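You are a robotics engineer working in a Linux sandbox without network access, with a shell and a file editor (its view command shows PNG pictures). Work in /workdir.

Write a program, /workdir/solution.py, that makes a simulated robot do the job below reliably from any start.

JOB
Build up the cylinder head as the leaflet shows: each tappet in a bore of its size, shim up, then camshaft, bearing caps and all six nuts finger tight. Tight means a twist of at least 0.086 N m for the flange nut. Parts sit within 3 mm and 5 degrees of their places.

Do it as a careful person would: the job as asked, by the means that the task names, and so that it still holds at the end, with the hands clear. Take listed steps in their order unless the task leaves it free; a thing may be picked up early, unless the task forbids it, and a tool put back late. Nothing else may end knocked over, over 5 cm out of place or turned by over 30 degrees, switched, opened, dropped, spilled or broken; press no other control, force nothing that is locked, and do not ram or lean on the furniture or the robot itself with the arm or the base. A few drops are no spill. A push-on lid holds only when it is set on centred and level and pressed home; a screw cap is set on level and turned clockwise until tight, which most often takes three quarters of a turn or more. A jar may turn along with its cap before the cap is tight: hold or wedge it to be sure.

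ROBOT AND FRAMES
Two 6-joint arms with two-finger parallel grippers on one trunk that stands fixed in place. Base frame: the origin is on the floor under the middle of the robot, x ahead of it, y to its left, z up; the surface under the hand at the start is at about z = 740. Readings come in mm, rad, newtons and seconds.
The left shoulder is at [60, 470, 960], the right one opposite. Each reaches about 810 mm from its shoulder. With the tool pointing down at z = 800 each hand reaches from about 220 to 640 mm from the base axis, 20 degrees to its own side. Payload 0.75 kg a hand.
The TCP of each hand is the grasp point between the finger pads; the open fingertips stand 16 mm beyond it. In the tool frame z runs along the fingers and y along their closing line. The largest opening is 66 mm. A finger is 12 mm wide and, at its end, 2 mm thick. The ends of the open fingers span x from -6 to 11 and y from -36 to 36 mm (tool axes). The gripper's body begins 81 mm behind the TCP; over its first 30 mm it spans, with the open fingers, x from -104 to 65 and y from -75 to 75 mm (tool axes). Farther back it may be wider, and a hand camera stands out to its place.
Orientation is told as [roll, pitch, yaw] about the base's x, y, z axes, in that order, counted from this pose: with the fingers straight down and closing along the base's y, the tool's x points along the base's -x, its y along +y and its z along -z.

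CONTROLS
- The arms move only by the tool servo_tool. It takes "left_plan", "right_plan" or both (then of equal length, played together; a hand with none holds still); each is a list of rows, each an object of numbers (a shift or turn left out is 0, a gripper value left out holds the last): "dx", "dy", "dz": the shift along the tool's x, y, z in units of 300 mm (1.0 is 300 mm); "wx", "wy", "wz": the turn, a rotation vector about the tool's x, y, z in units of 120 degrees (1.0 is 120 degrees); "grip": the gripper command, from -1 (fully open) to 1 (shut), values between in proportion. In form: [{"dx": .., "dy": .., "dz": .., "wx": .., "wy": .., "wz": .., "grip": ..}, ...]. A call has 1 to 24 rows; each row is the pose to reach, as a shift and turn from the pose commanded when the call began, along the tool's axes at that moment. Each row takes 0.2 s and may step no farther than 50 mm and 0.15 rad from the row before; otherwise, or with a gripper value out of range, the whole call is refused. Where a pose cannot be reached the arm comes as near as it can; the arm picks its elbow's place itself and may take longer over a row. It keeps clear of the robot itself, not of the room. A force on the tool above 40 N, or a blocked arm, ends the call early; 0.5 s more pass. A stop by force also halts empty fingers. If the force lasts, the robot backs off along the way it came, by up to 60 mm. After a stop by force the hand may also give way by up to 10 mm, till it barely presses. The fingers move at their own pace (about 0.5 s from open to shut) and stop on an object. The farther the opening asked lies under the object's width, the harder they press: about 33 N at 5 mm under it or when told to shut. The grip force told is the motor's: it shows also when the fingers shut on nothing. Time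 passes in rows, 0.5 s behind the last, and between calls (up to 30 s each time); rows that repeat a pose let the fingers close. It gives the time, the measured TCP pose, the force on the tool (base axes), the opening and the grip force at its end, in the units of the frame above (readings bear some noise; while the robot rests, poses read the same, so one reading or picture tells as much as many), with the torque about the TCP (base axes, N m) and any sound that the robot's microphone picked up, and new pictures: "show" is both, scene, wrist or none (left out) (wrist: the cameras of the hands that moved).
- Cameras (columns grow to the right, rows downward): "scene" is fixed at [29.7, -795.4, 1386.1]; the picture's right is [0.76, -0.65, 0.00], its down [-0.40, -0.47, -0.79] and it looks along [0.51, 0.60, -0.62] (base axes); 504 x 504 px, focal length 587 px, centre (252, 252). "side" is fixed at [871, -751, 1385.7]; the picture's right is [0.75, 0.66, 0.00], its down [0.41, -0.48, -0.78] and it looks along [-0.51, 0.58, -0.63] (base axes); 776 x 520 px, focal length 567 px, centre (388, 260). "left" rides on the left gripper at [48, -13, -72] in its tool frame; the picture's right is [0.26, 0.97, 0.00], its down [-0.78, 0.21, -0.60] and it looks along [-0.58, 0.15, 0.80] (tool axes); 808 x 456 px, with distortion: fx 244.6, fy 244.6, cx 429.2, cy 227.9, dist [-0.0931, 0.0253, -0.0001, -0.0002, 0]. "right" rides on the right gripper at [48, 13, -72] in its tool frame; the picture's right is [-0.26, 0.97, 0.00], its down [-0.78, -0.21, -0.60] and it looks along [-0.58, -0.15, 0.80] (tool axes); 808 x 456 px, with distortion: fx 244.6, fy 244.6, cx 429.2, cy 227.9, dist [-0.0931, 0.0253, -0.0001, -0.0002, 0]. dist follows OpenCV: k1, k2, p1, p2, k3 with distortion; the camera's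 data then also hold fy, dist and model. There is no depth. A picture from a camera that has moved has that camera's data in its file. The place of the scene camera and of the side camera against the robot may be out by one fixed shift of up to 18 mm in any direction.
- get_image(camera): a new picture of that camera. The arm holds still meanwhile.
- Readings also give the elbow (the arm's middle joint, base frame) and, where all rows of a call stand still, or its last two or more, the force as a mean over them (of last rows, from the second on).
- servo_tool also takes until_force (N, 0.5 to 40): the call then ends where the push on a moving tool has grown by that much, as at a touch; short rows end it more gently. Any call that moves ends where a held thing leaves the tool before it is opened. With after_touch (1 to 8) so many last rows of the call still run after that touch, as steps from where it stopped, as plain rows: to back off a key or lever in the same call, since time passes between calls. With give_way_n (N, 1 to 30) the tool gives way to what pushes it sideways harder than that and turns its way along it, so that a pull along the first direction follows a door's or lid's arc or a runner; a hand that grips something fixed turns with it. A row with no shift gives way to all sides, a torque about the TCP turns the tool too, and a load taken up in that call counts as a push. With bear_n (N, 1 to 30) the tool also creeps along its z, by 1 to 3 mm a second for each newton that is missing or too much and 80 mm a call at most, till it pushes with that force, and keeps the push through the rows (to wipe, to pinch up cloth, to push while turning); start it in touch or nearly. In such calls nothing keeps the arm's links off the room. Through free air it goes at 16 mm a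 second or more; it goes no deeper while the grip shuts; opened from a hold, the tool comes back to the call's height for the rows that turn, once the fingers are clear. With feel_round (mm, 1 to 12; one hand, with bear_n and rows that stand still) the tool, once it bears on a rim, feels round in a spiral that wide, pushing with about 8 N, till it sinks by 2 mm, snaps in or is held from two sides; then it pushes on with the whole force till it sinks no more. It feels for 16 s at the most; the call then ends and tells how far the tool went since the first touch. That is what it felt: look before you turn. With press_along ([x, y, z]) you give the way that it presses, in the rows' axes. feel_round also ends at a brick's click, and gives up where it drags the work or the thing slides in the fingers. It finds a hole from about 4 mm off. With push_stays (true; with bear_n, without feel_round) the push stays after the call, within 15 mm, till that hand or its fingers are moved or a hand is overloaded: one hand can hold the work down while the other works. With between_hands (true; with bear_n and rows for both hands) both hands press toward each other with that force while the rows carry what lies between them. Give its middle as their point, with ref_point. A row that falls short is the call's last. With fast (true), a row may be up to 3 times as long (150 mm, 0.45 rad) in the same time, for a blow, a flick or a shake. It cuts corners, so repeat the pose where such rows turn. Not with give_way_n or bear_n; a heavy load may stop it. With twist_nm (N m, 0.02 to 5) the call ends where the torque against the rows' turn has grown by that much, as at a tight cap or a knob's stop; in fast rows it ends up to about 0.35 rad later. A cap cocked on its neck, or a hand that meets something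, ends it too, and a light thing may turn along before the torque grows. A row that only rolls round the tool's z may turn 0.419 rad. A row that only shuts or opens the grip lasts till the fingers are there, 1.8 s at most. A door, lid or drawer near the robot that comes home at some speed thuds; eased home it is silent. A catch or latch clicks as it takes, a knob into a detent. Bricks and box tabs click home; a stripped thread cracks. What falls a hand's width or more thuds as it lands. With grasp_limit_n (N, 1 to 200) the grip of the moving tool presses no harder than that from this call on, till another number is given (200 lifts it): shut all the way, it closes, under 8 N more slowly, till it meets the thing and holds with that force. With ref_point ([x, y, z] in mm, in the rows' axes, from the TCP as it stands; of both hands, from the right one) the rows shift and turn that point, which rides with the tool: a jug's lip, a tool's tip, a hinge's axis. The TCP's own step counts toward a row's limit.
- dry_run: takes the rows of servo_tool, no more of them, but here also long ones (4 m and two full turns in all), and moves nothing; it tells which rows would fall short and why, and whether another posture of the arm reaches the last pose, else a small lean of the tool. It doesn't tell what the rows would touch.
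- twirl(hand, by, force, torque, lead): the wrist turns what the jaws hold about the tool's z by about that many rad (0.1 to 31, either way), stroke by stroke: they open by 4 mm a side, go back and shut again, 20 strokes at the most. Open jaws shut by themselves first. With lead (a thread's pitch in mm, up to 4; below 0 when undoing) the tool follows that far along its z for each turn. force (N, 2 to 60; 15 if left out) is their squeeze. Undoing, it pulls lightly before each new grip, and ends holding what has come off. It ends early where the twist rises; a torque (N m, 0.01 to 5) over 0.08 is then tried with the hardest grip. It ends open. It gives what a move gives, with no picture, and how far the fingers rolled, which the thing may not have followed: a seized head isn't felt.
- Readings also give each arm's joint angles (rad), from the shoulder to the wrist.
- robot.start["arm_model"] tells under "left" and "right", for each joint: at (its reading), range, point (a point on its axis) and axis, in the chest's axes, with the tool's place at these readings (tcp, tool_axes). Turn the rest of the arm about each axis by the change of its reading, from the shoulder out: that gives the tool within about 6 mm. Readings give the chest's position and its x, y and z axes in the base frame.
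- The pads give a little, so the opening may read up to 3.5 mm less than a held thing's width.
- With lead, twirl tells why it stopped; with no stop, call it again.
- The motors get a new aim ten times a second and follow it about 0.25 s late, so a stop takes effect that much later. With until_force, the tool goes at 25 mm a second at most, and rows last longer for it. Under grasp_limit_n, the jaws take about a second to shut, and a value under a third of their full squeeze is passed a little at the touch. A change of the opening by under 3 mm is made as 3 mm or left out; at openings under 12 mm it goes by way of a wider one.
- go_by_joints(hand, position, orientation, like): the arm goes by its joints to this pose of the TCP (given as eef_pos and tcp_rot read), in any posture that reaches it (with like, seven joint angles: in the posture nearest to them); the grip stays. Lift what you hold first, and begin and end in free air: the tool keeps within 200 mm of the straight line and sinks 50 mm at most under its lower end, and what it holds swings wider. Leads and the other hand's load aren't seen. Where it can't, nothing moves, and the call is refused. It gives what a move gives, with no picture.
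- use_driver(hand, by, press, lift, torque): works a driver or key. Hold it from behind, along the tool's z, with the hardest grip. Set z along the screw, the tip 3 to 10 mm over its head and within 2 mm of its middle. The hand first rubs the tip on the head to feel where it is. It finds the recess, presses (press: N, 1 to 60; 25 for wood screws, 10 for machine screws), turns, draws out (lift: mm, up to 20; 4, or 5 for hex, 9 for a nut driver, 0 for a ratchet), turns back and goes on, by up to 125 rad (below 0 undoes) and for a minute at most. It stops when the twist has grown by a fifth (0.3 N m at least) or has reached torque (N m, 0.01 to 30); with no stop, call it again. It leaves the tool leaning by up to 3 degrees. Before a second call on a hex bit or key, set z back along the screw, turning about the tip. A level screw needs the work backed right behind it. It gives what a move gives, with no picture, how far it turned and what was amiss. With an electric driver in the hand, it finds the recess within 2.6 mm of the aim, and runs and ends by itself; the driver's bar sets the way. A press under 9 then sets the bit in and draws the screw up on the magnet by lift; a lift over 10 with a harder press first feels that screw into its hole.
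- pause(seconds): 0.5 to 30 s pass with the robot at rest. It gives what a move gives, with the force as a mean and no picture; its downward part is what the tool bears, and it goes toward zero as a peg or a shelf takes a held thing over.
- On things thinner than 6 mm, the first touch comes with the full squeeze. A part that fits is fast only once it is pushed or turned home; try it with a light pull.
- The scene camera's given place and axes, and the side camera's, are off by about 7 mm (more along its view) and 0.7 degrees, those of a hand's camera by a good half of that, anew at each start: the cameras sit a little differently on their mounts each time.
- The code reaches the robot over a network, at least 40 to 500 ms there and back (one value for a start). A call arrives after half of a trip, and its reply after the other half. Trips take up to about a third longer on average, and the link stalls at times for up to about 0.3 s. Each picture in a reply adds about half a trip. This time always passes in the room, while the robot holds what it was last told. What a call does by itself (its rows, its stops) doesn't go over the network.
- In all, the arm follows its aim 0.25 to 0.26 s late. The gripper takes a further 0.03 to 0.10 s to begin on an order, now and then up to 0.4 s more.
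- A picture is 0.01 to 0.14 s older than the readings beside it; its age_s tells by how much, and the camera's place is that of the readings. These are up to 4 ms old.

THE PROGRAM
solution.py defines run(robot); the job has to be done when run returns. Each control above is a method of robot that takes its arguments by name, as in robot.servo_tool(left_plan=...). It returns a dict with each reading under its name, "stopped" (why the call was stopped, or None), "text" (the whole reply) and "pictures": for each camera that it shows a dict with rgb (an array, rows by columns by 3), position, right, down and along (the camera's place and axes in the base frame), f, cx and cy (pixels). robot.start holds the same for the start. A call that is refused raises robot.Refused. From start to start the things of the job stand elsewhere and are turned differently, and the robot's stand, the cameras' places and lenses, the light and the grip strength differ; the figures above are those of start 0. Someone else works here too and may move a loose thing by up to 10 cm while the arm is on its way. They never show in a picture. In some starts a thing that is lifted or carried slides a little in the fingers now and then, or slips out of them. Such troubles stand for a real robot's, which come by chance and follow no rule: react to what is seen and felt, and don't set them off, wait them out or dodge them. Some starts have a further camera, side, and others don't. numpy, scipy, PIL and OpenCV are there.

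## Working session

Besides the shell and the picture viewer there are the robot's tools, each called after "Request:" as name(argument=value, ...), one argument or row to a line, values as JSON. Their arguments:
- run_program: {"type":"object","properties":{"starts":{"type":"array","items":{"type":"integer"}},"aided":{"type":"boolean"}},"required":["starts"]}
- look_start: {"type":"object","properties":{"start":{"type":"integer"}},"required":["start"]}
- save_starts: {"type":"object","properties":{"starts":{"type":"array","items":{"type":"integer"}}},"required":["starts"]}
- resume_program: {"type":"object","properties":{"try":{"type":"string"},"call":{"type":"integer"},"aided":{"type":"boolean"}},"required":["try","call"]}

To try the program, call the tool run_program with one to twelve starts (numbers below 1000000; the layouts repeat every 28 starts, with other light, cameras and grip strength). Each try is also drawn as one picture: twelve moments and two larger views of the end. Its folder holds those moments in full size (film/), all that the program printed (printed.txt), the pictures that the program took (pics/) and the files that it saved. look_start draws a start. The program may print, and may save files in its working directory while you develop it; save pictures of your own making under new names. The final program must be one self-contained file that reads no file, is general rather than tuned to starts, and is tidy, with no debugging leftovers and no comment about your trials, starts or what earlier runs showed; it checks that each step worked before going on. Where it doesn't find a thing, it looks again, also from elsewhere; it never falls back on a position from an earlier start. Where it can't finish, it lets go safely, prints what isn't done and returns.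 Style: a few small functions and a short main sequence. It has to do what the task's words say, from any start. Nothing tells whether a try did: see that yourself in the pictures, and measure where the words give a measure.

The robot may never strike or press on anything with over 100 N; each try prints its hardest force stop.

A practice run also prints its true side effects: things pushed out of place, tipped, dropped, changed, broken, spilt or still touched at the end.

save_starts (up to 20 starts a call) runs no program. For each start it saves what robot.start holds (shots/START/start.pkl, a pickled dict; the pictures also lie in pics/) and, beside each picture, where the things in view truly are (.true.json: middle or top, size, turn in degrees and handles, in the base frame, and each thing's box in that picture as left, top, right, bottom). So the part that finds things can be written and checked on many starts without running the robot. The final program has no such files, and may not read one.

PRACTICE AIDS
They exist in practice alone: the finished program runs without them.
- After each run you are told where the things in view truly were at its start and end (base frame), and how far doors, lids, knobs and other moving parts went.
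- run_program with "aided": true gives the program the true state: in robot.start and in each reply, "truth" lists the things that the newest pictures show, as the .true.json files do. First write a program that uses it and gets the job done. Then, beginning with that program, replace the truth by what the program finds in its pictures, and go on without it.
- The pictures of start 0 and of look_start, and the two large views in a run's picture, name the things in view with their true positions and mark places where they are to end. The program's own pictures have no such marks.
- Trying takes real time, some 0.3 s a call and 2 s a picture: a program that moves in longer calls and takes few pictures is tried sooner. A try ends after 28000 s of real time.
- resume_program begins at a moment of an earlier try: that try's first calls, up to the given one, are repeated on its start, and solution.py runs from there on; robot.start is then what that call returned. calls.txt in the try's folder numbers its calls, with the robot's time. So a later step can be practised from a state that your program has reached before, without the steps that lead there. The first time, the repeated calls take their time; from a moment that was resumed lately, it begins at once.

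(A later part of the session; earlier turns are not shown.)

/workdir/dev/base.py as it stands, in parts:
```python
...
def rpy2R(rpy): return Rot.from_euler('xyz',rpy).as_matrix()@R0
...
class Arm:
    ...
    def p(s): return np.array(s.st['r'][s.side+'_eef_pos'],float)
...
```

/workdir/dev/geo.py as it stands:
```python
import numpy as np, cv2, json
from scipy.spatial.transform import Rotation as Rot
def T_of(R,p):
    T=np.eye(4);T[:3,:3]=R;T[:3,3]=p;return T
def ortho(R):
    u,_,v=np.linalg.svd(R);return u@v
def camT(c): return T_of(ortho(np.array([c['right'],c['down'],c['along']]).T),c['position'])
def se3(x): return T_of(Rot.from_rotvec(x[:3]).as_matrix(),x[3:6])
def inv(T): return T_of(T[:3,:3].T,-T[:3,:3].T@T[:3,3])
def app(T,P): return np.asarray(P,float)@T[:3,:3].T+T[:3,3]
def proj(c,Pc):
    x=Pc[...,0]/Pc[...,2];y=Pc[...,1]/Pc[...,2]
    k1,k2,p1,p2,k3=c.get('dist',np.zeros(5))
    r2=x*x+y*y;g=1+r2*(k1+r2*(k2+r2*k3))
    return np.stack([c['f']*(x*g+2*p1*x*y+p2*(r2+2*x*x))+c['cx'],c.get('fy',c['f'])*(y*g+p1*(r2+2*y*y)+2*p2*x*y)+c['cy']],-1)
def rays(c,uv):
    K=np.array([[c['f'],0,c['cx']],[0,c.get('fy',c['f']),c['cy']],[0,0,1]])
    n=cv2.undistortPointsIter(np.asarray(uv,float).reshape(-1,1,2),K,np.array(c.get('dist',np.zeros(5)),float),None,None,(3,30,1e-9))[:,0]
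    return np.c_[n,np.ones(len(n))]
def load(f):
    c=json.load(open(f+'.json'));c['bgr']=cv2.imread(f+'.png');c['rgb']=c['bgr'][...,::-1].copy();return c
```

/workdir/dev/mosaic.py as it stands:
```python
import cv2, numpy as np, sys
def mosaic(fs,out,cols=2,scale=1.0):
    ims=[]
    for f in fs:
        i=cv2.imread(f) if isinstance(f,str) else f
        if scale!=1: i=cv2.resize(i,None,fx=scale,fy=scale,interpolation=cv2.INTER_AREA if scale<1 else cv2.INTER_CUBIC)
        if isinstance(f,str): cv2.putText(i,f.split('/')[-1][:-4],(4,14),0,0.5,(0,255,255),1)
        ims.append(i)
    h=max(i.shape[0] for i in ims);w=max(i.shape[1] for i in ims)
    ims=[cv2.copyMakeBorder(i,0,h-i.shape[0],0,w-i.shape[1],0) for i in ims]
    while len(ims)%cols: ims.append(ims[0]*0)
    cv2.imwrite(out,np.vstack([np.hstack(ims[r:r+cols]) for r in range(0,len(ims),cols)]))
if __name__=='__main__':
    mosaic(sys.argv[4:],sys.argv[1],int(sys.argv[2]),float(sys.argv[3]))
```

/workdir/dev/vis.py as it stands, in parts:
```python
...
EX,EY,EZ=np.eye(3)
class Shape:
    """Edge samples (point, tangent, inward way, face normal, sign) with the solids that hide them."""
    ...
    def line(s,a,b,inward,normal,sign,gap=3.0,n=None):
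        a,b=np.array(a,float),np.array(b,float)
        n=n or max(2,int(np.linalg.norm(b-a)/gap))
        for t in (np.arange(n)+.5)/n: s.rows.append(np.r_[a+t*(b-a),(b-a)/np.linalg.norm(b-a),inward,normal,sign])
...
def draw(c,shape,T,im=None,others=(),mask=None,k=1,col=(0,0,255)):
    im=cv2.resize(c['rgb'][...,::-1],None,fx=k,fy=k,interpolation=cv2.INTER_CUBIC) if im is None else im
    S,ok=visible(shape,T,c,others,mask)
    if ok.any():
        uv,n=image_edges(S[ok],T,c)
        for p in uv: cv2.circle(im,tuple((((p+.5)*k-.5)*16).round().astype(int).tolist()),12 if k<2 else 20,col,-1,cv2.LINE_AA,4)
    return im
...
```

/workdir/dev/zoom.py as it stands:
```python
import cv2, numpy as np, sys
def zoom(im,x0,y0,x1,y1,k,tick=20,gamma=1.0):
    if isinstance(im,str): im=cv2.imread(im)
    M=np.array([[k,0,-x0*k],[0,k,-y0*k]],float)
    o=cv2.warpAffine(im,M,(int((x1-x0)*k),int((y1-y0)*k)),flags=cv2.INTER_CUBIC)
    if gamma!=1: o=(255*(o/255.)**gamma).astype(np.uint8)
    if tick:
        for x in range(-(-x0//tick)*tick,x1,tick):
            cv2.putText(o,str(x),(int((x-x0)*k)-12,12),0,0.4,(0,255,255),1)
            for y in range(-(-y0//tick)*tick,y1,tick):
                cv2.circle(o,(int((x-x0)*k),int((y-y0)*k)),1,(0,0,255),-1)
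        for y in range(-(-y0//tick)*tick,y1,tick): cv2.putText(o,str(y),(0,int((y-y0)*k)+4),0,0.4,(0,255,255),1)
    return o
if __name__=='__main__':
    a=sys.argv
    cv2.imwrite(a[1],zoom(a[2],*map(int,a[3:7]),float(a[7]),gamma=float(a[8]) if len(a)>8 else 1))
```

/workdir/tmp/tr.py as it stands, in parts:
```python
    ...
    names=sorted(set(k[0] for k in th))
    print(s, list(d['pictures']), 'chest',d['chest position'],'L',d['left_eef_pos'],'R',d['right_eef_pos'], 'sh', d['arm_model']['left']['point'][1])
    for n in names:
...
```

Request:
run_program(
  starts=[0],
)

```text
start 0: the program ran to its end; ended at 105 s after 68 calls; force stops 0; side effects: none; picture: runs/006_start0/film.png
truly, at the start (base frame, mm): large tappet middle [434.0, 218.0, 757.0], turned -73.0 degrees; small tappet middle [455.0, 152.0, 757.0], turned -73.0 degrees; large tappet middle [396.0, 133.0, 757.0], turned -73.0 degrees; small tappet middle [493.0, 237.0, 757.0], turned -73.0 degrees; large tappet middle [375.0, 200.0, 757.0], turned -73.0 degrees; small tappet middle [514.0, 170.0, 757.0], turned -73.0 degrees; camshaft middle [334.0, -122.0, 780.0], turned -93.0 degrees; bearing cap middle [611.0, -399.0, 754.0], turned -104.0 degrees; bearing cap middle [597.0, -455.0, 754.0], turned -104.0 degrees; bearing cap middle [583.0, -511.0, 754.0], turned -104.0 degrees; flange nut middle [534.0, -379.0, 750.0], turned -104.0 degrees; flange nut middle [490.0, -368.0, 750.0], turned -104.0 degrees; flange nut middle [520.0, -436.0, 750.0], turned -104.0 degrees; flange nut middle [475.0, -424.0, 750.0], turned -104.0 degrees; flange nut middle [506.0, -492.0, 750.0], turned -104.0 degrees; flange nut middle [461.0, -481.0, 750.0], turned -104.0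 degrees
truly, at the end (base frame, mm): large tappet middle [434.0, 218.0, 757.0], turned -73.0 degrees; small tappet middle [455.0, 152.0, 757.0], turned -73.0 degrees; large tappet middle [396.0, 133.0, 757.0], turned -73.0 degrees; small tappet middle [493.0, 237.0, 757.0], turned -73.0 degrees; large tappet middle [375.0, 200.0, 757.0], turned -73.0 degrees; small tappet middle [514.0, 170.0, 757.0], turned -73.0 degrees; camshaft middle [334.0, -122.0, 780.0], turned -93.0 degrees; bearing cap middle [611.0, -399.0, 754.0], turned -104.0 degrees; bearing cap middle [597.0, -455.0, 754.0], turned -104.0 degrees; bearing cap middle [583.0, -511.0, 754.0], turned -104.0 degrees; flange nut middle [534.0, -379.0, 750.0], turned -104.0 degrees; flange nut middle [490.0, -368.0, 750.0], turned -104.0 degrees; flange nut middle [520.0, -436.0, 750.0], turned -104.0 degrees; flange nut middle [475.0, -424.0, 750.0], turned -104.0 degrees; flange nut middle [506.0, -492.0, 750.0], turned -104.0 degrees; flange nut middle [461.0, -481.0, 750.0], turned -104.0 degrees
-0.3] M [-0.06, 0.08, -0.03] w 13.0 ff 0.1 stop None
dict_keys(['stopped', 'text', 'taken', 'pictures'])
rt 32.780336141586304 56.4
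rt 39.56334614753723
 right t 90.7 p [ 600.  -470.5  899.7] rpy [-0.17  0.11 -0.06] F [-10.1  -0.1  -1.3] M [-0.06, -0.16, 0.01] w 13.0 ff 0.1 stop None
[0.0, 0.726, 0.0, 0.997, -0.003, 1.421, 0.002] []
 right t 92.7 p [ 631.  -470.   900.4] rpy [ 0.11 -0.06 -0.17] F [-13.1   0.3  -2.5] M [-0.05, -0.16, -0.05] w 13.0 ff 0.0 stop None
[0.0, 0.892, 0.0, 0.686, 0.002, 1.564, 0.002] []
 right t 94.7 p [ 640.3 -470.2  900.3] rpy [0.   0.23 0.11] F [-13.   -1.2  -1.8] M [-0.03, -0.15, 0.03] w 13.0 ff 0.0 stop None
[0.0, 0.974, 0.0, 0.527, 0.0, 1.644, -0.003] []
 right t 96.6 p [ 645.9 -470.1  894.8] rpy [0.   0.34 0.11] F [ 5.8 -0.8  2.1] M [-0.05, 0.15, 0.03] w 13.0 ff 0.1 stop None
[0.0, 1.042, 0.0, 0.412, 0.0, 1.693, -0.003] []
 right t 98.6 p [ 648.3 -470.   900.1] rpy [-0.11  0.11 -0.23] F [-5.1  0.3  1.7] M [-0.04, 0.13, -0.02] w 13.0 ff 0.0 stop None
[0.0, 1.1, 0.0, 0.281, -0.002, 1.763, 0.003] []
 right t 100.2 p [ 649.3 -470.   899. ] rpy [-0.11  0.   -0.23] F [-4.4 -0.7 -0.1] M [-0.08, 0.11, 0.0] w 13.0 ff 0.1 stop None
[0.0, 1.107, 0.0, 0.271, -0.002, 1.765, 0.003] [('right hand out of reach, approached as far as the arm can', 'row 1 (row 1: the arm is stretched; short by 6.0 mm and 0.0 rad)')]
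 right t 101.8 p [ 649.3 -470.   899. ] rpy [-0.11  0.   -0.23] F [-4.9  0.3  0.3] M [-0.05, 0.08, 0.0] w 13.0 ff 0.0 stop None
[0.0, 1.107, 0.0, 0.271, -0.002, 1.765, 0.003] [('right hand out of reach, approached as far as the arm can', 'row 1 (row 1: the arm is stretched; short by 11.0 mm and 0.0 rad)')]
 right t 103.6 p [ 650.2 -469.9  898.8] rpy [-0.11 -0.23 -0.17] F [-5.5 -0.2  0.8] M [-0.05, 0.01, -0.02] w 13.0 ff 0.1 stop None
[0.0, 1.108, 0.0, 0.269, -0.002, 1.763, 0.003] [('right hand out of reach, approached as far as the arm can', 'row 1 (row 1: the arm is stretched; short by 15.0 mm and 0.0 rad)')]
 right t 105.2 p [ 650.2 -469.9  898.8] rpy [-0.11 -0.23 -0.17] F [-5.2 -0.1  0.5] M [-0.07, 0.01, -0.02] w 13.0 ff 0.1 stop None
[0.0, 1.108, 0.0, 0.269, -0.002, 1.763, 0.003] [('right hand out of reach, approached as far as the arm can', 'row 1 (row 1: the arm is stretched; short by 20.0 mm and 0.0 rad)')]
right hand would fall short: row 1 (row 1: the arm is stretched; short by 50.0 mm and 0.0 rad; no clear posture reaches the last pose from here; it does with the tool turned by [0.0, -0.524, 0.0] rad about the base axes)
```

```bash
cd /workdir; head -24 runs/006_start0/printed.txt | cut -c1-150; ls runs/006_start0/pics | grep png | tr '\n' ' '; python3 dev/mosaic.py tmp/a.png 2 1 $(ls runs/006_start0/pics/*left.png | tail -6); python3 dev/mosaic.py tmp/b.png 2 1 $(ls runs/006_start0/pics/*right.png | tail -6)
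```

```text
 right t 4.6 p [ 330.4 -560.7  879.8] rpy [  0.11  29.91 -20.  ] F [-4.6  2.8  0.6] M [0.0, -0.11, -0.06] w 66.0 ff 0.0 stop None
 right t 6.0 p [ 330.3 -560.9  879.6] rpy [  0.11  30.02 -20.  ] F [-5.   1.7  0.2] M [-0.01, -0.11, -0.04] w 49.9 ff 0.0 stop None
 right t 7.4 p [ 330.  -561.   879.7] rpy [  0.    30.02 -20.  ] F [-4.9  2.1  0.3] M [-0.02, -0.16, -0.04] w 33.0 ff 0.0 stop None
 right t 8.9 p [ 330.  -561.5  879.6] rpy [  0.11  29.97 -19.88] F [-5.9  2.4  0.6] M [-0.01, 0.0, 0.01] w 22.9 ff 0.0 stop None
 right t 10.1 p [ 330.3 -561.4  879.9] rpy [  0.11  30.14 -19.88] F [-4.7  2.3  0.4] M [-0.02, -0.08, 0.0] w 13.0 ff 0.1 stop None
 right t 11.3 p [ 330.2 -561.5  879.9] rpy [  0.17  30.14 -19.77] F [-3.8  1.4  0.3] M [-0.03, 0.04, 0.01] w 0.0 ff 25.6 stop None
rt 7.225104093551636 11.3
 left t 17.1 p [331.2 479.9 880.8] rpy [-0.29 30.31 -0.17] F [-6.  -0.6  0.7] M [-0.02, -0.18, 0.01] w 66.0 ff 0.0 stop None
 left t 18.5 p [331.7 480.5 881.1] rpy [-0.11 30.37 -0.23] F [-5.3 -0.6  1.6] M [-0.04, -0.07, 0.0] w 49.9 ff 0.0 stop None
 left t 20.0 p [331.7 480.6 881.1] rpy [-0.11 30.37 -0.23] F [-3.6 -0.6  0.9] M [0.01, 0.09, 0.03] w 33.0 ff 0.1 stop None
 left t 21.2 p [331.7 480.6 881.1] rpy [-0.11 30.37 -0.23] F [-4.1 -0.1  0.5] M [-0.07, 0.12, 0.03] w 22.9 ff 0.1 stop None
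 left t 22.6 p [331.7 480.6 881.1] rpy [-0.11 30.37 -0.23] F [-3.2 -0.4  1. ] M [-0.02, 0.13, 0.0] w 13.0 ff 0.1 stop None
 left t 24.1 p [331.7 480.6 881.1] rpy [-0.11 30.37 -0.23] F [-3.6 -0.1  1.9] M [-0.03, 0.05, 0.04] w 0.0 ff 25.8 stop None
rt 15.374658823013306 24.1
 left t 42.0 p [ 331.4   29.9 1040.2] rpy [ -0.11 -53.69 -90.01] F [-4.5  5.3 -2.1] M [0.0, 0.08, -0.06] w 66.0 ff 0.2 stop None
 right t 44.0 p [ 331.1 -129.1  960.2] rpy [ 0.11 -0.11  0.29] F [-1.8 -3.1  1.1] M [0.03, -0.02, -0.03] w 13.0 ff 0.1 stop None
 right t 47.1 p [ 330.1 -129.4  959.5] rpy [ 0.    0.   45.09] F [0.6 1.1 0.8] M [-0.01, 0.01, -0.01] w 13.0 ff 0.0 stop None
 right t 50.2 p [ 329.6 -130.6  957.3] rpy [ 0.17  0.23 90.3 ] F [1.9 2.2 1.9] M [-0.08, 0.13, -0.03] w 13.0 ff 0.0 stop None
 right t 53.3 p [ 328.7 -131.5  957.4] rpy [  0.63   0.   134.93] F [-2.2 -1.8 -3.4] M [0.14, -0.09, -0.01] w 13.0 ff 0.1 stop None
 right t 56.4 p [ 330.2 -129.7  959.7] rpy [ 1.1000e-01 -6.0000e-02 -1.7991e+02] F [ 0.5  0.1 -0.3] M [-0.06, 0.08, -0.03] w 13.0 ff 0.1 stop None
dict_keys(['stopped', 'text', 'taken', 'pictures'])
rt 32.780336141586304 56.4
rt 39.56334614753723
 right t 90.7 p [ 600.  -470.5  899.7] rpy [-0.17  0.11 -0.06] F [-10.1  -0.1  -1.3] M [-0.06, -0.16, 0.01] w 13.0 ff 0.1 stop None
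000_left.png 000_right.png 000_scene.png 000_side.png 003_right.png 004_right.png 006_right.png 007_right.png 008_right.png 009_right.png 013_left.png 015_left.png 016_left.png 017_left.png 018_left.png 020_left.png 034_left.png 037_left.png 041_left.png 044_left.png 048_left.png 051_left.png 
```

View /workdir/tmp/a.png

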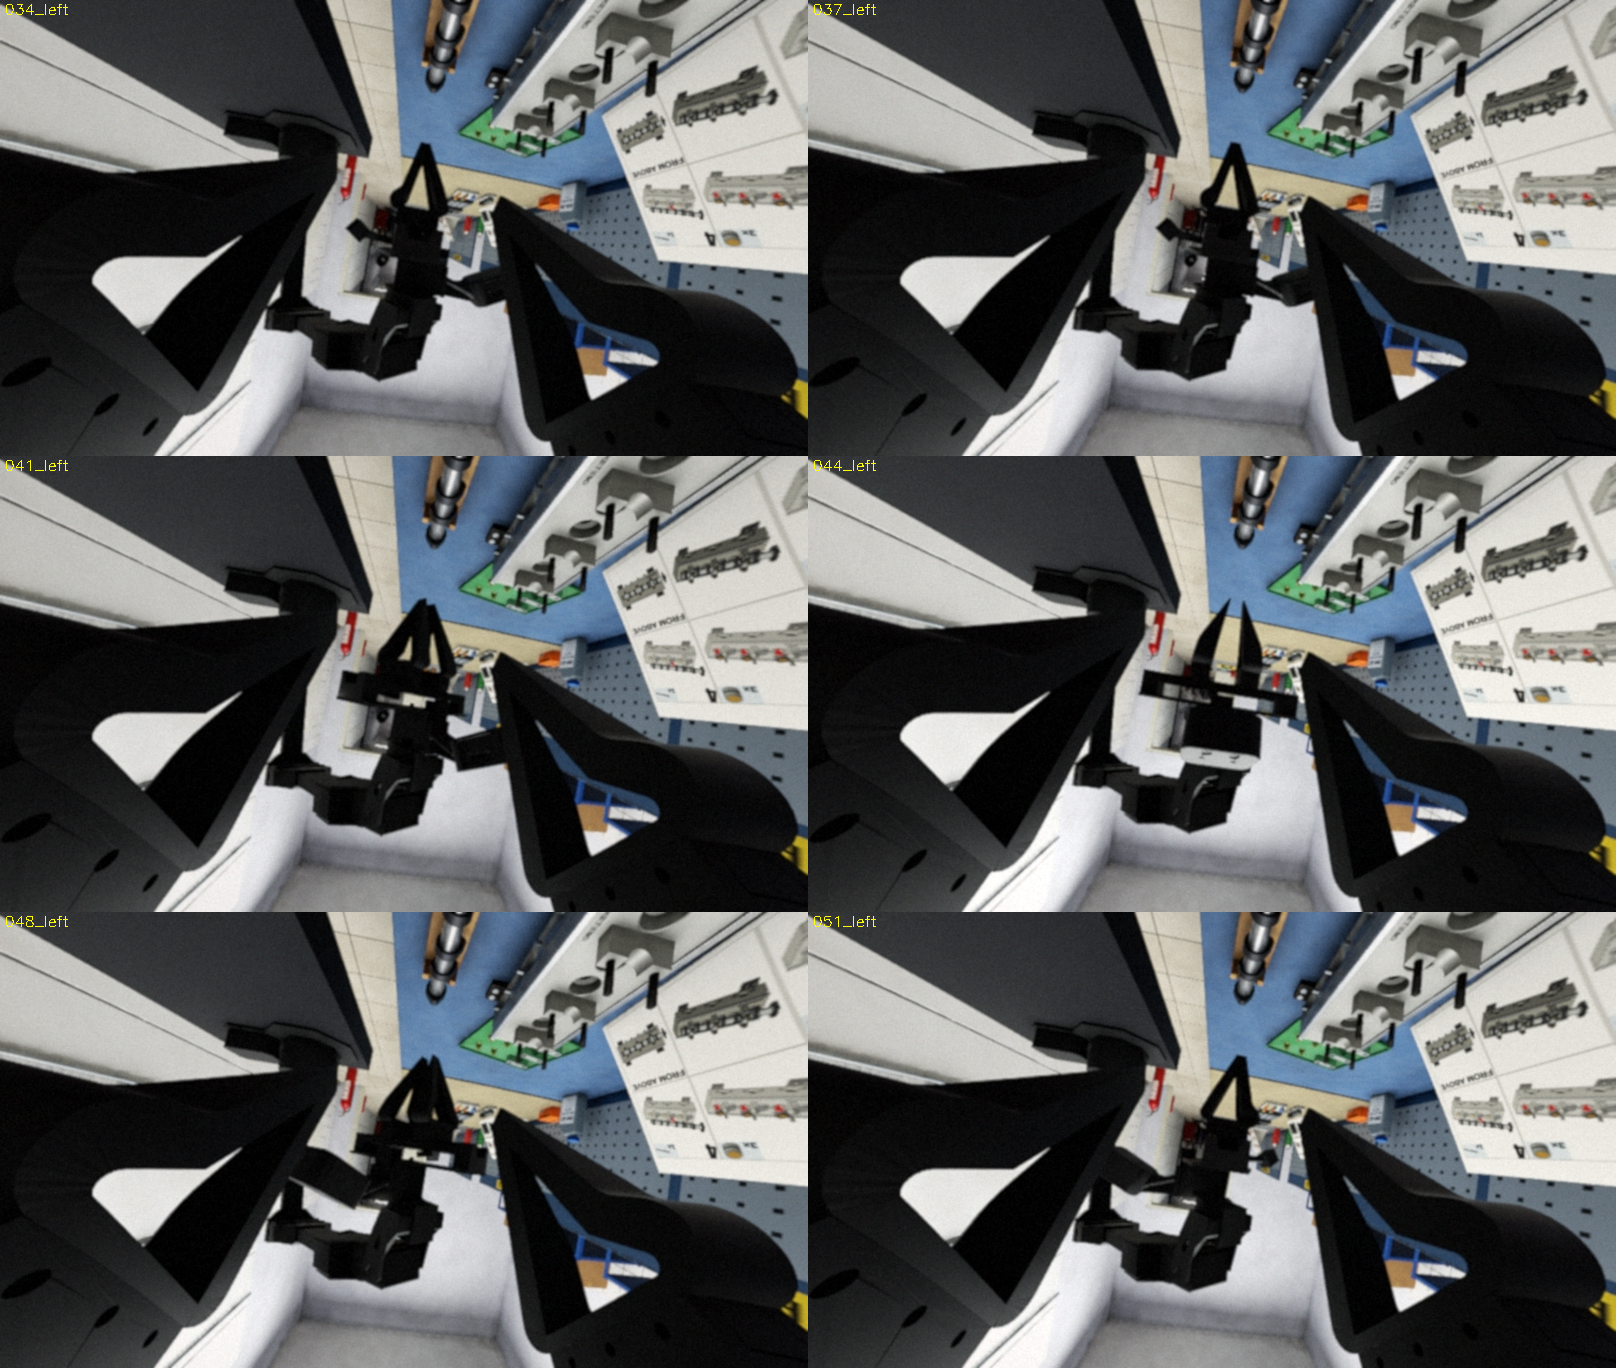

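View /workdir/tmp/b.png

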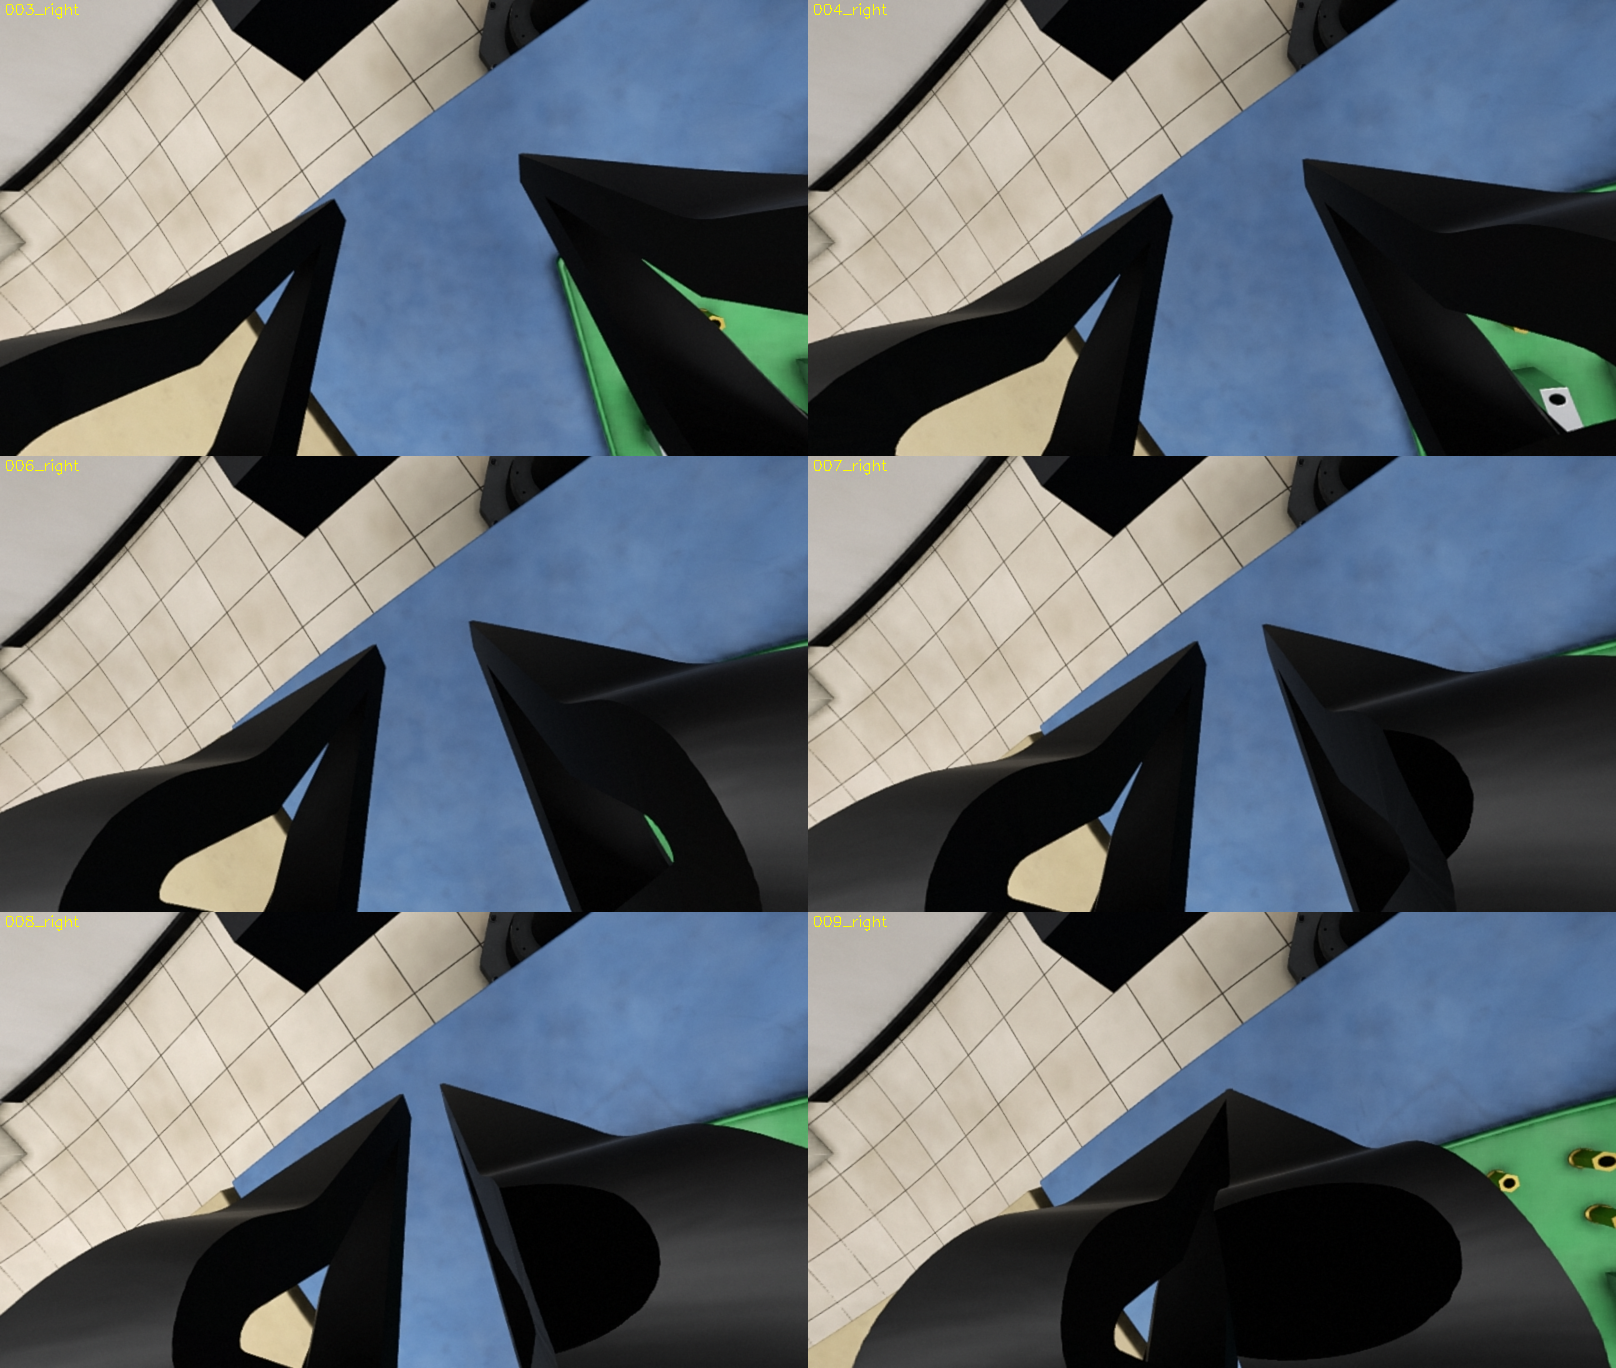

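```bash
cd /workdir; cat > tmp/t.py <<'E'
import sys;sys.path.insert(0,'dev')
from geo import *
from base import rpy2R
import pickle
log=pickle.load(open('runs/006_start0/log.pkl','rb'))
looks=[l for l in log if l['tag']=='look']
outs=[]
for l,ax in ((looks[0],0),(looks[2],1)):
    c=l['r']['pictures']['left'];r=l['pose'];T=T_of(rpy2R(r['right_tcp_rot']),r['right_eef_pos'])
    k=4
    a,z=np.meshgrid(np.arange(-130,110,1/k),np.arange(-200,40,1/k))
    P=np.zeros(a.shape+(3,));P[...,ax]=a;P[...,2]=z
    uv=proj(c,app(inv(camT(c))@T,P)).astype(np.float32)
    o=cv2.remap(c['rgb'][...,::-1].copy(),uv[...,0],uv[...,1],cv2.INTER_CUBIC);o=(255*(o/255.)**.6).astype(np.uint8)
    for x in range(-120,110,20):
        cv2.putText(o,str(x),((x+130)*k-10,12),0,.4,(0,0,255),1)
        for zz in range(-180,40,20): cv2.circle(o,((x+130)*k,(zz+200)*k),2,(0,0,255),-1);cv2.putText(o,str(zz),(0,(zz+200)*k),0,.4,(0,0,255),1)
    outs.append(o)
cv2.imwrite('tmp/a.png',np.hstack(outs))
E
python3 tmp/t.py; python3 - <<'E'
import sys;sys.path.insert(0,'/workdir/dev')
from zoom import *
from mosaic import mosaic
import glob
fs=sorted(glob.glob('/workdir/runs/006_start0/pics/*right.png'))[1:]
mosaic([zoom(f,300,140,560,280,4,gamma=.6) for f in fs[:5]]+[zoom('/workdir/runs/006_start0/pics/013_left.png',300,140,560,280,4,gamma=.6)],'/workdir/tmp/b.png',2)
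E
```

```text
(no output)
```

View /workdir/tmp/a.png

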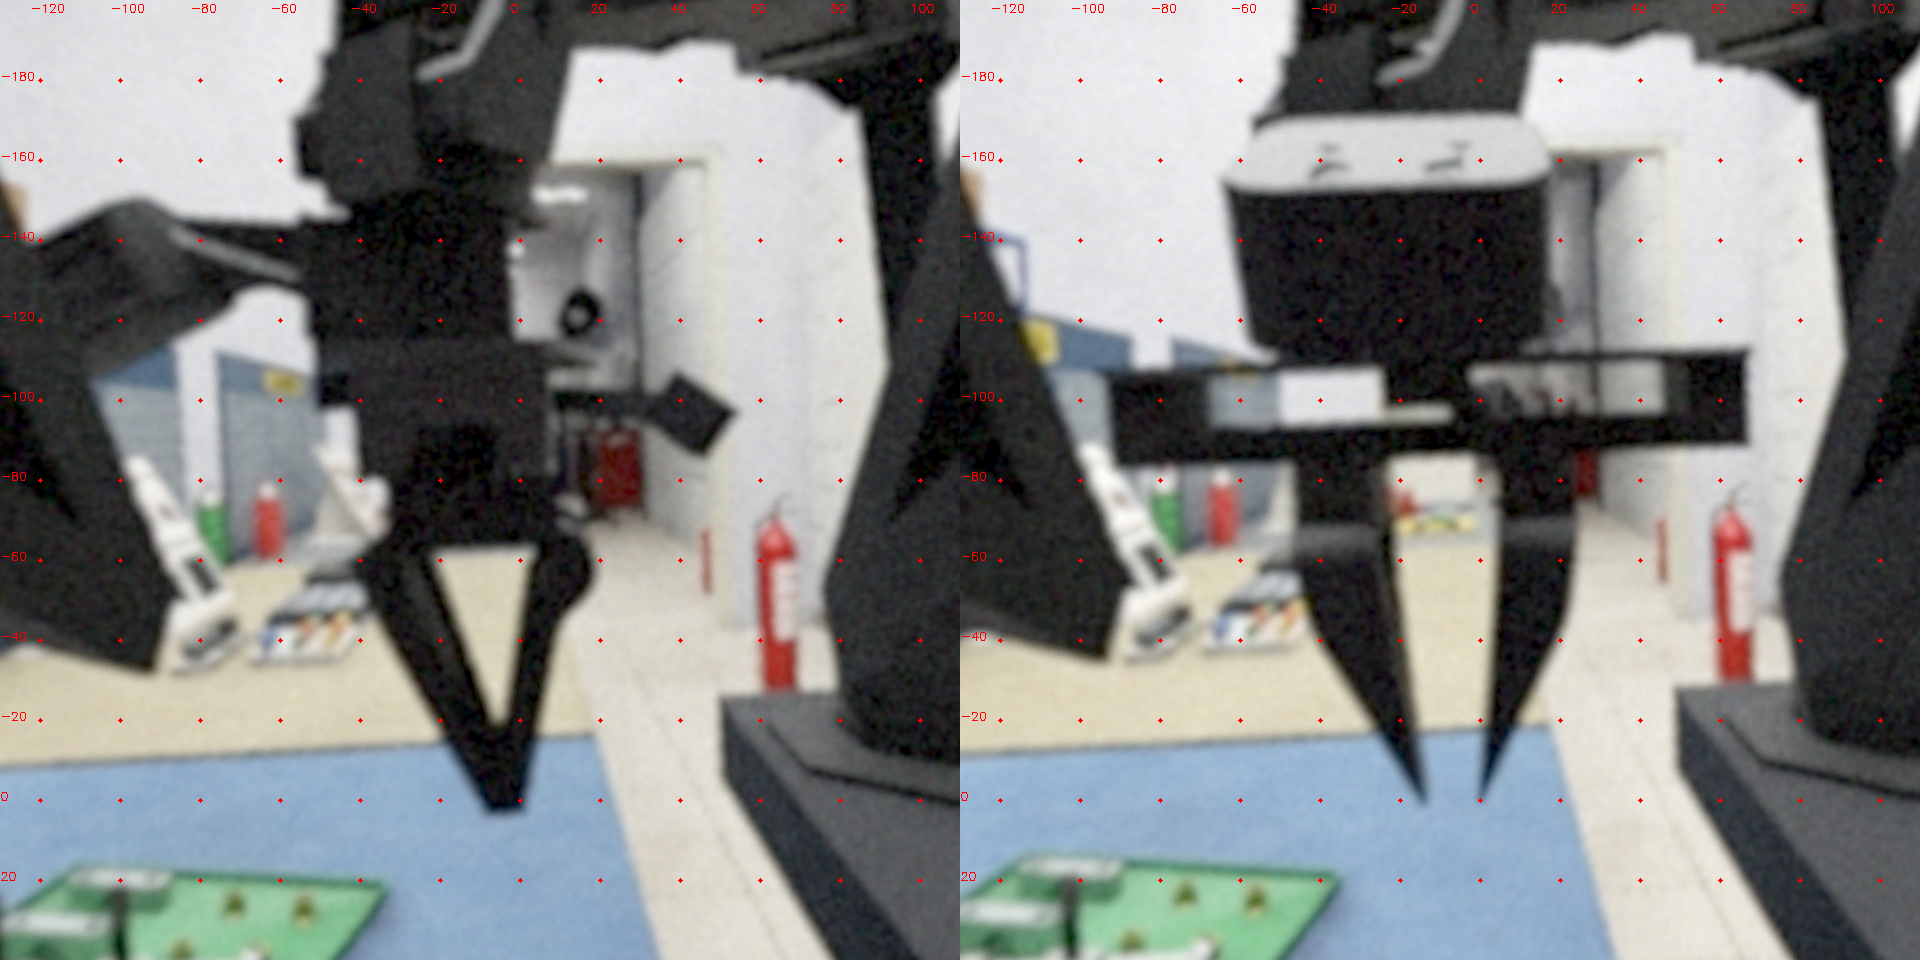

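View /workdir/tmp/b.png

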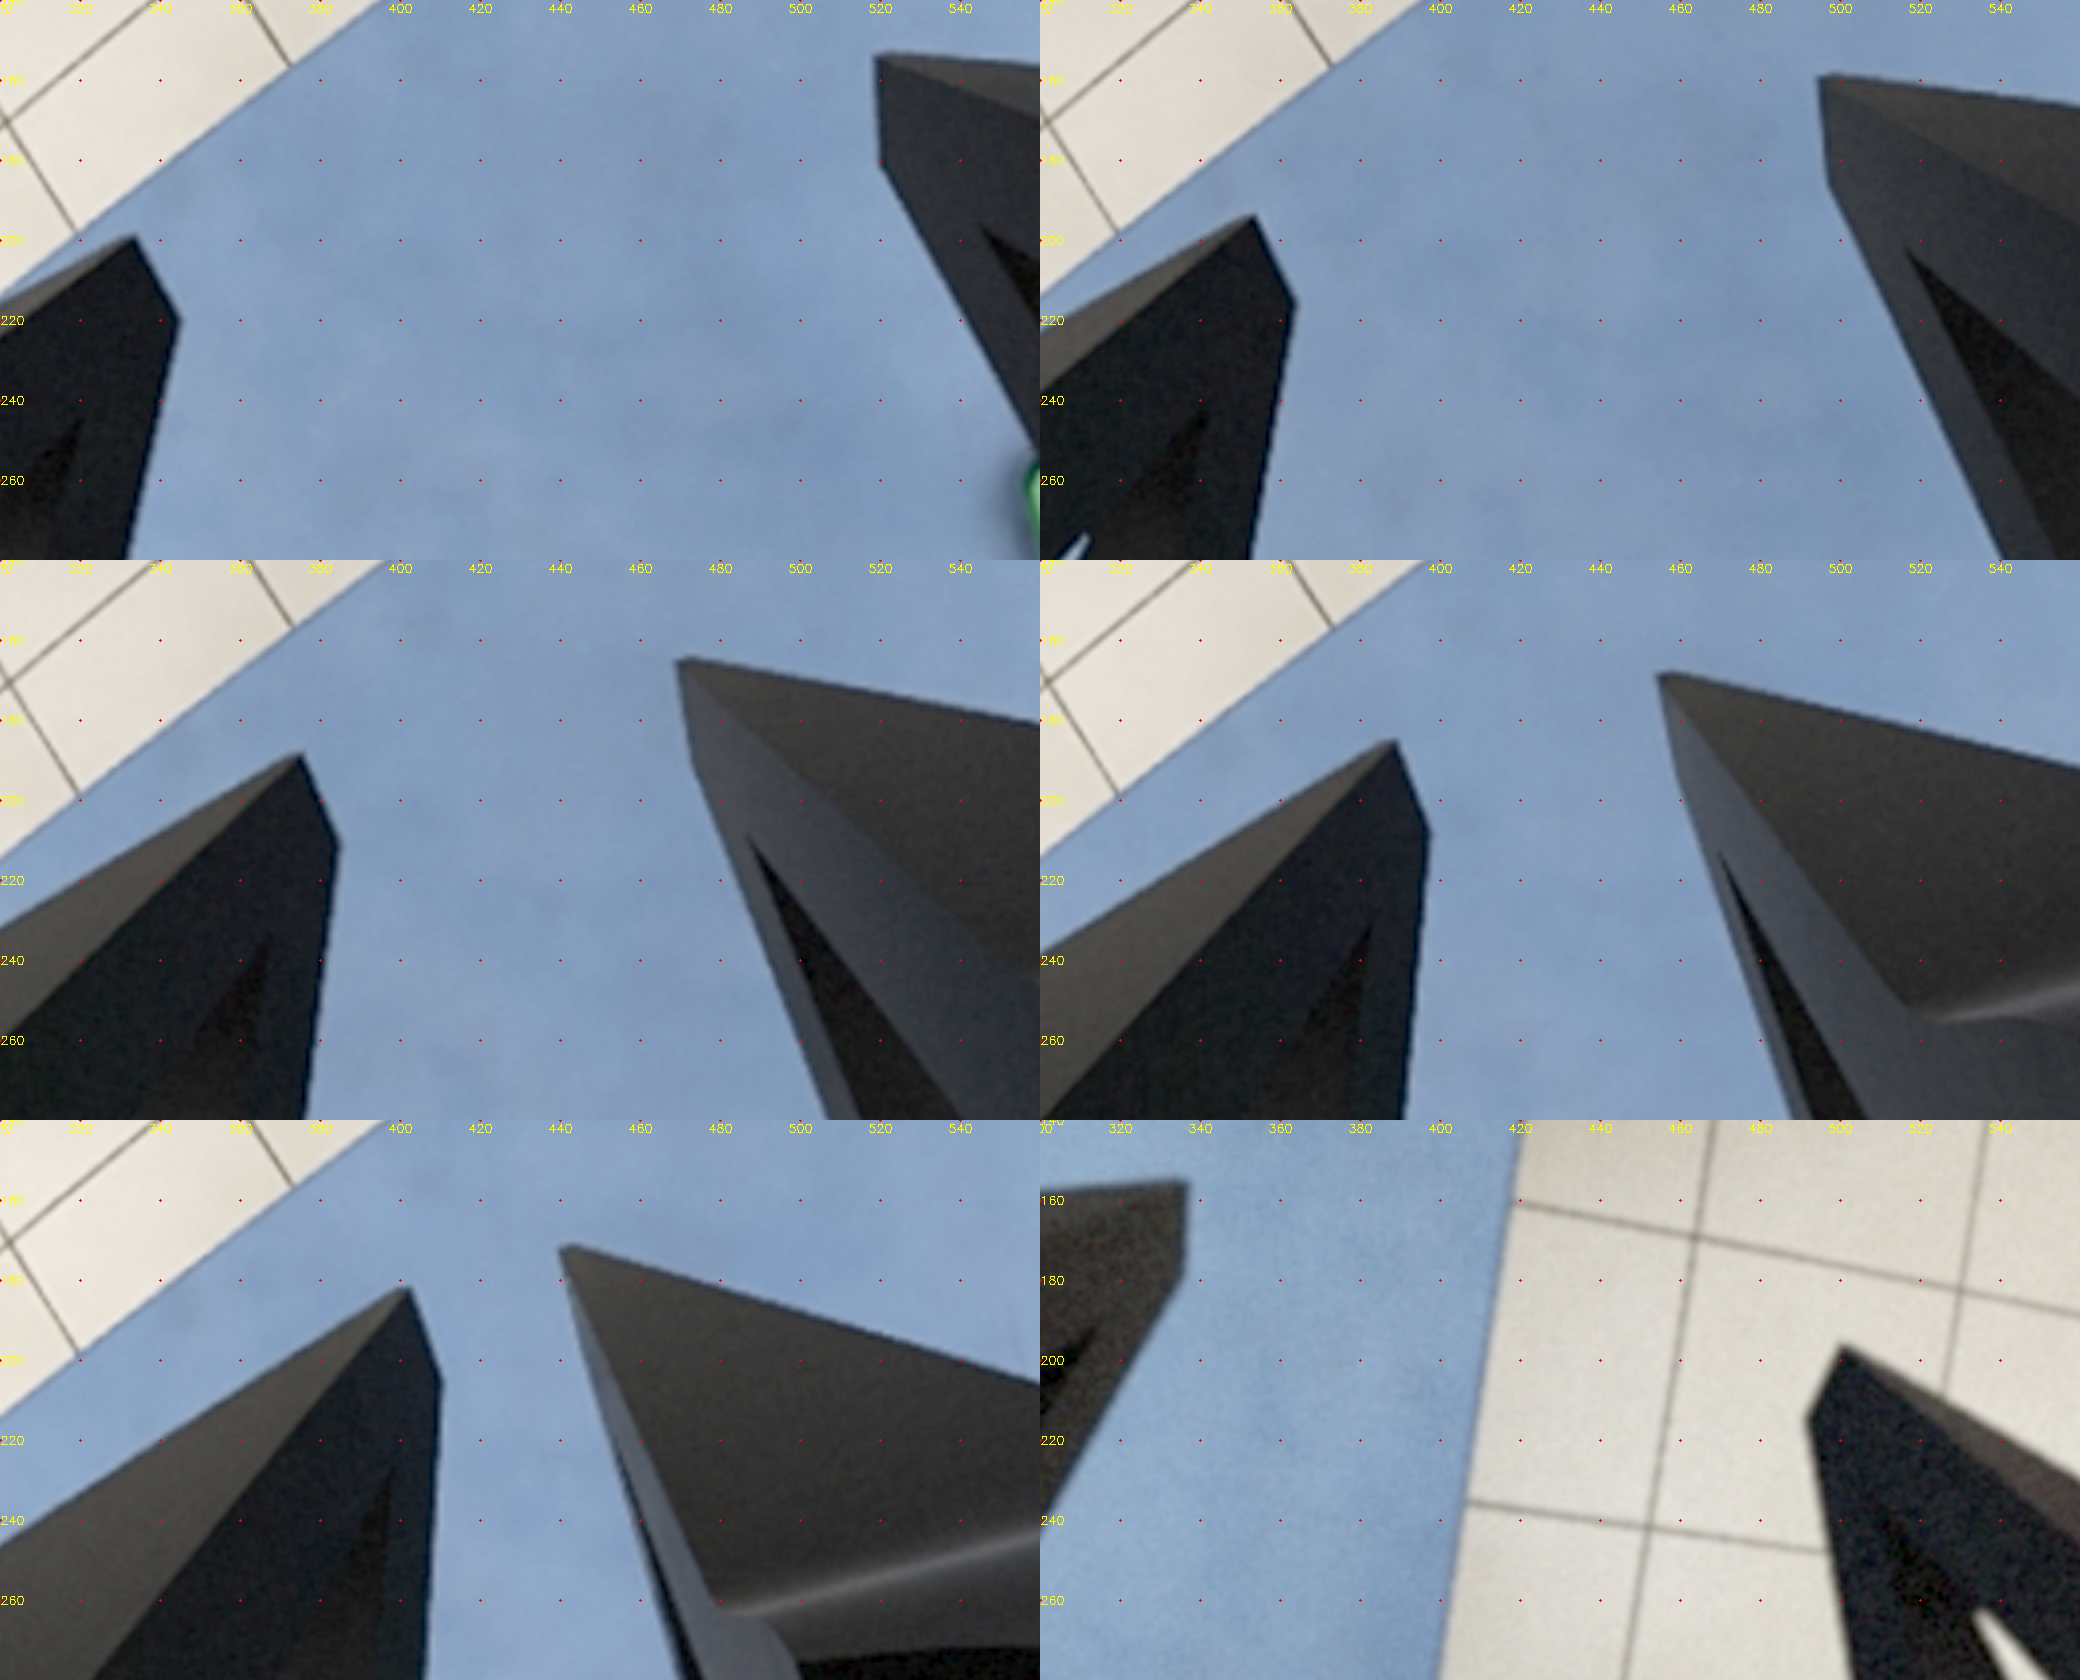

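```bash
cd /workdir; cat > dev/fingerfit.py <<'E'
from vis import *
from headfit import coarse
from base import rpy2R
import pickle
from scipy.optimize import least_squares
fpar=dict(zt=16,xa=5,xb=-5,y0=0,far=.3,near=.28,th=1.3,sy=.42,ky=0)
def fingers(p,w):
    s=Shape();zt,xa,xb,y0,far,near,th,sy,ky=[p[k] for k in fpar]
    for e in(-1,1):
        y=e*(w/2+y0)
        s.line([xa-.7,y,zt],[xb+.7,y,zt],-EZ,-EZ,-1,n=8)
        s.line([xb-far,y+e*ky,zt-1],[xb-far*50,y+e*ky*50,zt-50],EX,-EZ+EX,-1,n=24)
        s.line([xa+near,y+e*(th+sy),zt-1],[xa+near*33,y+e*(th+sy*33),zt-33],-EX,-EZ+EX,-1,n=24)
    return s
if __name__=='__main__':
    from mosaic import mosaic
    obs=[]
    log=pickle.load(open('runs/006_start0/log.pkl','rb'))
    def add(c,r,side,g):
        T=inv(camT(c))@T_of(rpy2R(r[side+'_tcp_rot']),r[side+'_eef_pos']);c=dict(c);c['cx']-=.5;c['cy']-=.5
        obs.append((c,T,r[side+'_grip_width'],g,side))
    for l in log:
        if l['tag']=='open' and l['r'][l['side']+'_grip_width']>15: add(l['r']['pictures'][l['side']],l['r'],l['side'],(0,l['side']))
    for s in range(28):
        d=pickle.load(open(f'shots/{s}/start.pkl','rb'))
        for side in('left','right'):
            add(d['pictures'][side],d,side,(s,side))
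            if s<6: print(s,side,inv(obs[-1][1])[:3].round(3).tolist(),[d['pictures'][side][k] for k in('f','cx','cy','dist')])
    pickle.dump(obs,open('tmp/fobs.pkl','wb'))
    ims=[draw(c,fingers(fpar,w),T,k=2)[200:700,400:1300] for c,T,w,g,side in obs[:24:2]]
    mosaic(ims,'tmp/a.png',3,.7)
E
python3 dev/fingerfit.py
```

```text
0 left [[0.255, -0.776, -0.577, 48.016], [0.967, 0.205, 0.152, -12.553], [0.0, -0.596, 0.803, -71.481]] [244.6, 429.2, 227.9, array([-0.0931,  0.0253, -0.0001, -0.0002,  0.    ])]
0 right [[-0.257, -0.776, -0.576, 47.68], [0.966, -0.207, -0.153, 12.95], [-0.001, -0.596, 0.803, -72.094]] [244.6, 429.2, 227.9, array([-0.0931,  0.0253, -0.0001, -0.0002,  0.    ])]
1 left [[0.255, -0.776, -0.578, 47.857], [0.967, 0.206, 0.15, -12.4], [0.003, -0.597, 0.802, -71.542]] [244.6, 429.2, 227.9, array([-0.0931,  0.0253, -0.0001, -0.0002,  0.    ])]
1 right [[-0.256, -0.775, -0.578, 47.805], [0.967, -0.204, -0.154, 13.04], [0.001, -0.598, 0.801, -72.033]] [244.6, 429.2, 227.9, array([-0.0931,  0.0253, -0.0001, -0.0002,  0.    ])]
2 left [[0.257, -0.776, -0.577, 47.929], [0.967, 0.205, 0.154, -12.598], [-0.001, -0.597, 0.802, -71.345]] [244.6, 429.2, 227.9, array([-0.0931,  0.0253, -0.0001, -0.0002,  0.    ])]
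2 right [[-0.256, -0.775, -0.578, 47.404], [0.967, -0.206, -0.152, 13.02], [-0.002, -0.598, 0.802, -71.823]] [244.6, 429.2, 227.9, array([-0.0931,  0.0253, -0.0001, -0.0002,  0.    ])]
3 left [[0.256, -0.775, -0.577, 48.017], [0.967, 0.206, 0.153, -12.539], [0.0, -0.597, 0.802, -71.426]] [244.6, 429.2, 227.9, array([-0.0931,  0.0253, -0.0001, -0.0002,  0.    ])]
3 right [[-0.255, -0.776, -0.577, 47.541], [0.967, -0.204, -0.153, 12.857], [0.001, -0.597, 0.802, -72.527]] [244.6, 429.2, 227.9, array([-0.0931,  0.0253, -0.0001, -0.0002,  0.    ])]
4 left [[0.257, -0.775, -0.577, 47.775], [0.966, 0.206, 0.154, -12.551], [-0.0, -0.597, 0.802, -71.583]] [244.6, 429.2, 227.9, array([-0.0931,  0.0253, -0.0001, -0.0002,  0.    ])]
4 right [[-0.255, -0.776, -0.577, 45.979], [0.967, -0.205, -0.152, 12.399], [-0.0, -0.596, 0.803, -70.332]] [244.6, 429.2, 227.9, array([-0.0931,  0.0253, -0.0001, -0.0002,  0.    ])]
5 left [[0.257, -0.776, -0.576, 48.073], [0.966, 0.207, 0.153, -12.795], [0.0, -0.596, 0.803, -71.551]] [244.6, 429.2, 227.9, array([-0.0931,  0.0253, -0.0001, -0.0002,  0.    ])]
5 right [[-0.256, -0.776, -0.576, 47.479], [0.967, -0.205, -0.153, 12.945], [0.001, -0.596, 0.803, -72.189]] [244.6, 429.2, 227.9, array([-0.0931,  0.0253, -0.0001, -0.0002,  0.    ])]
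```

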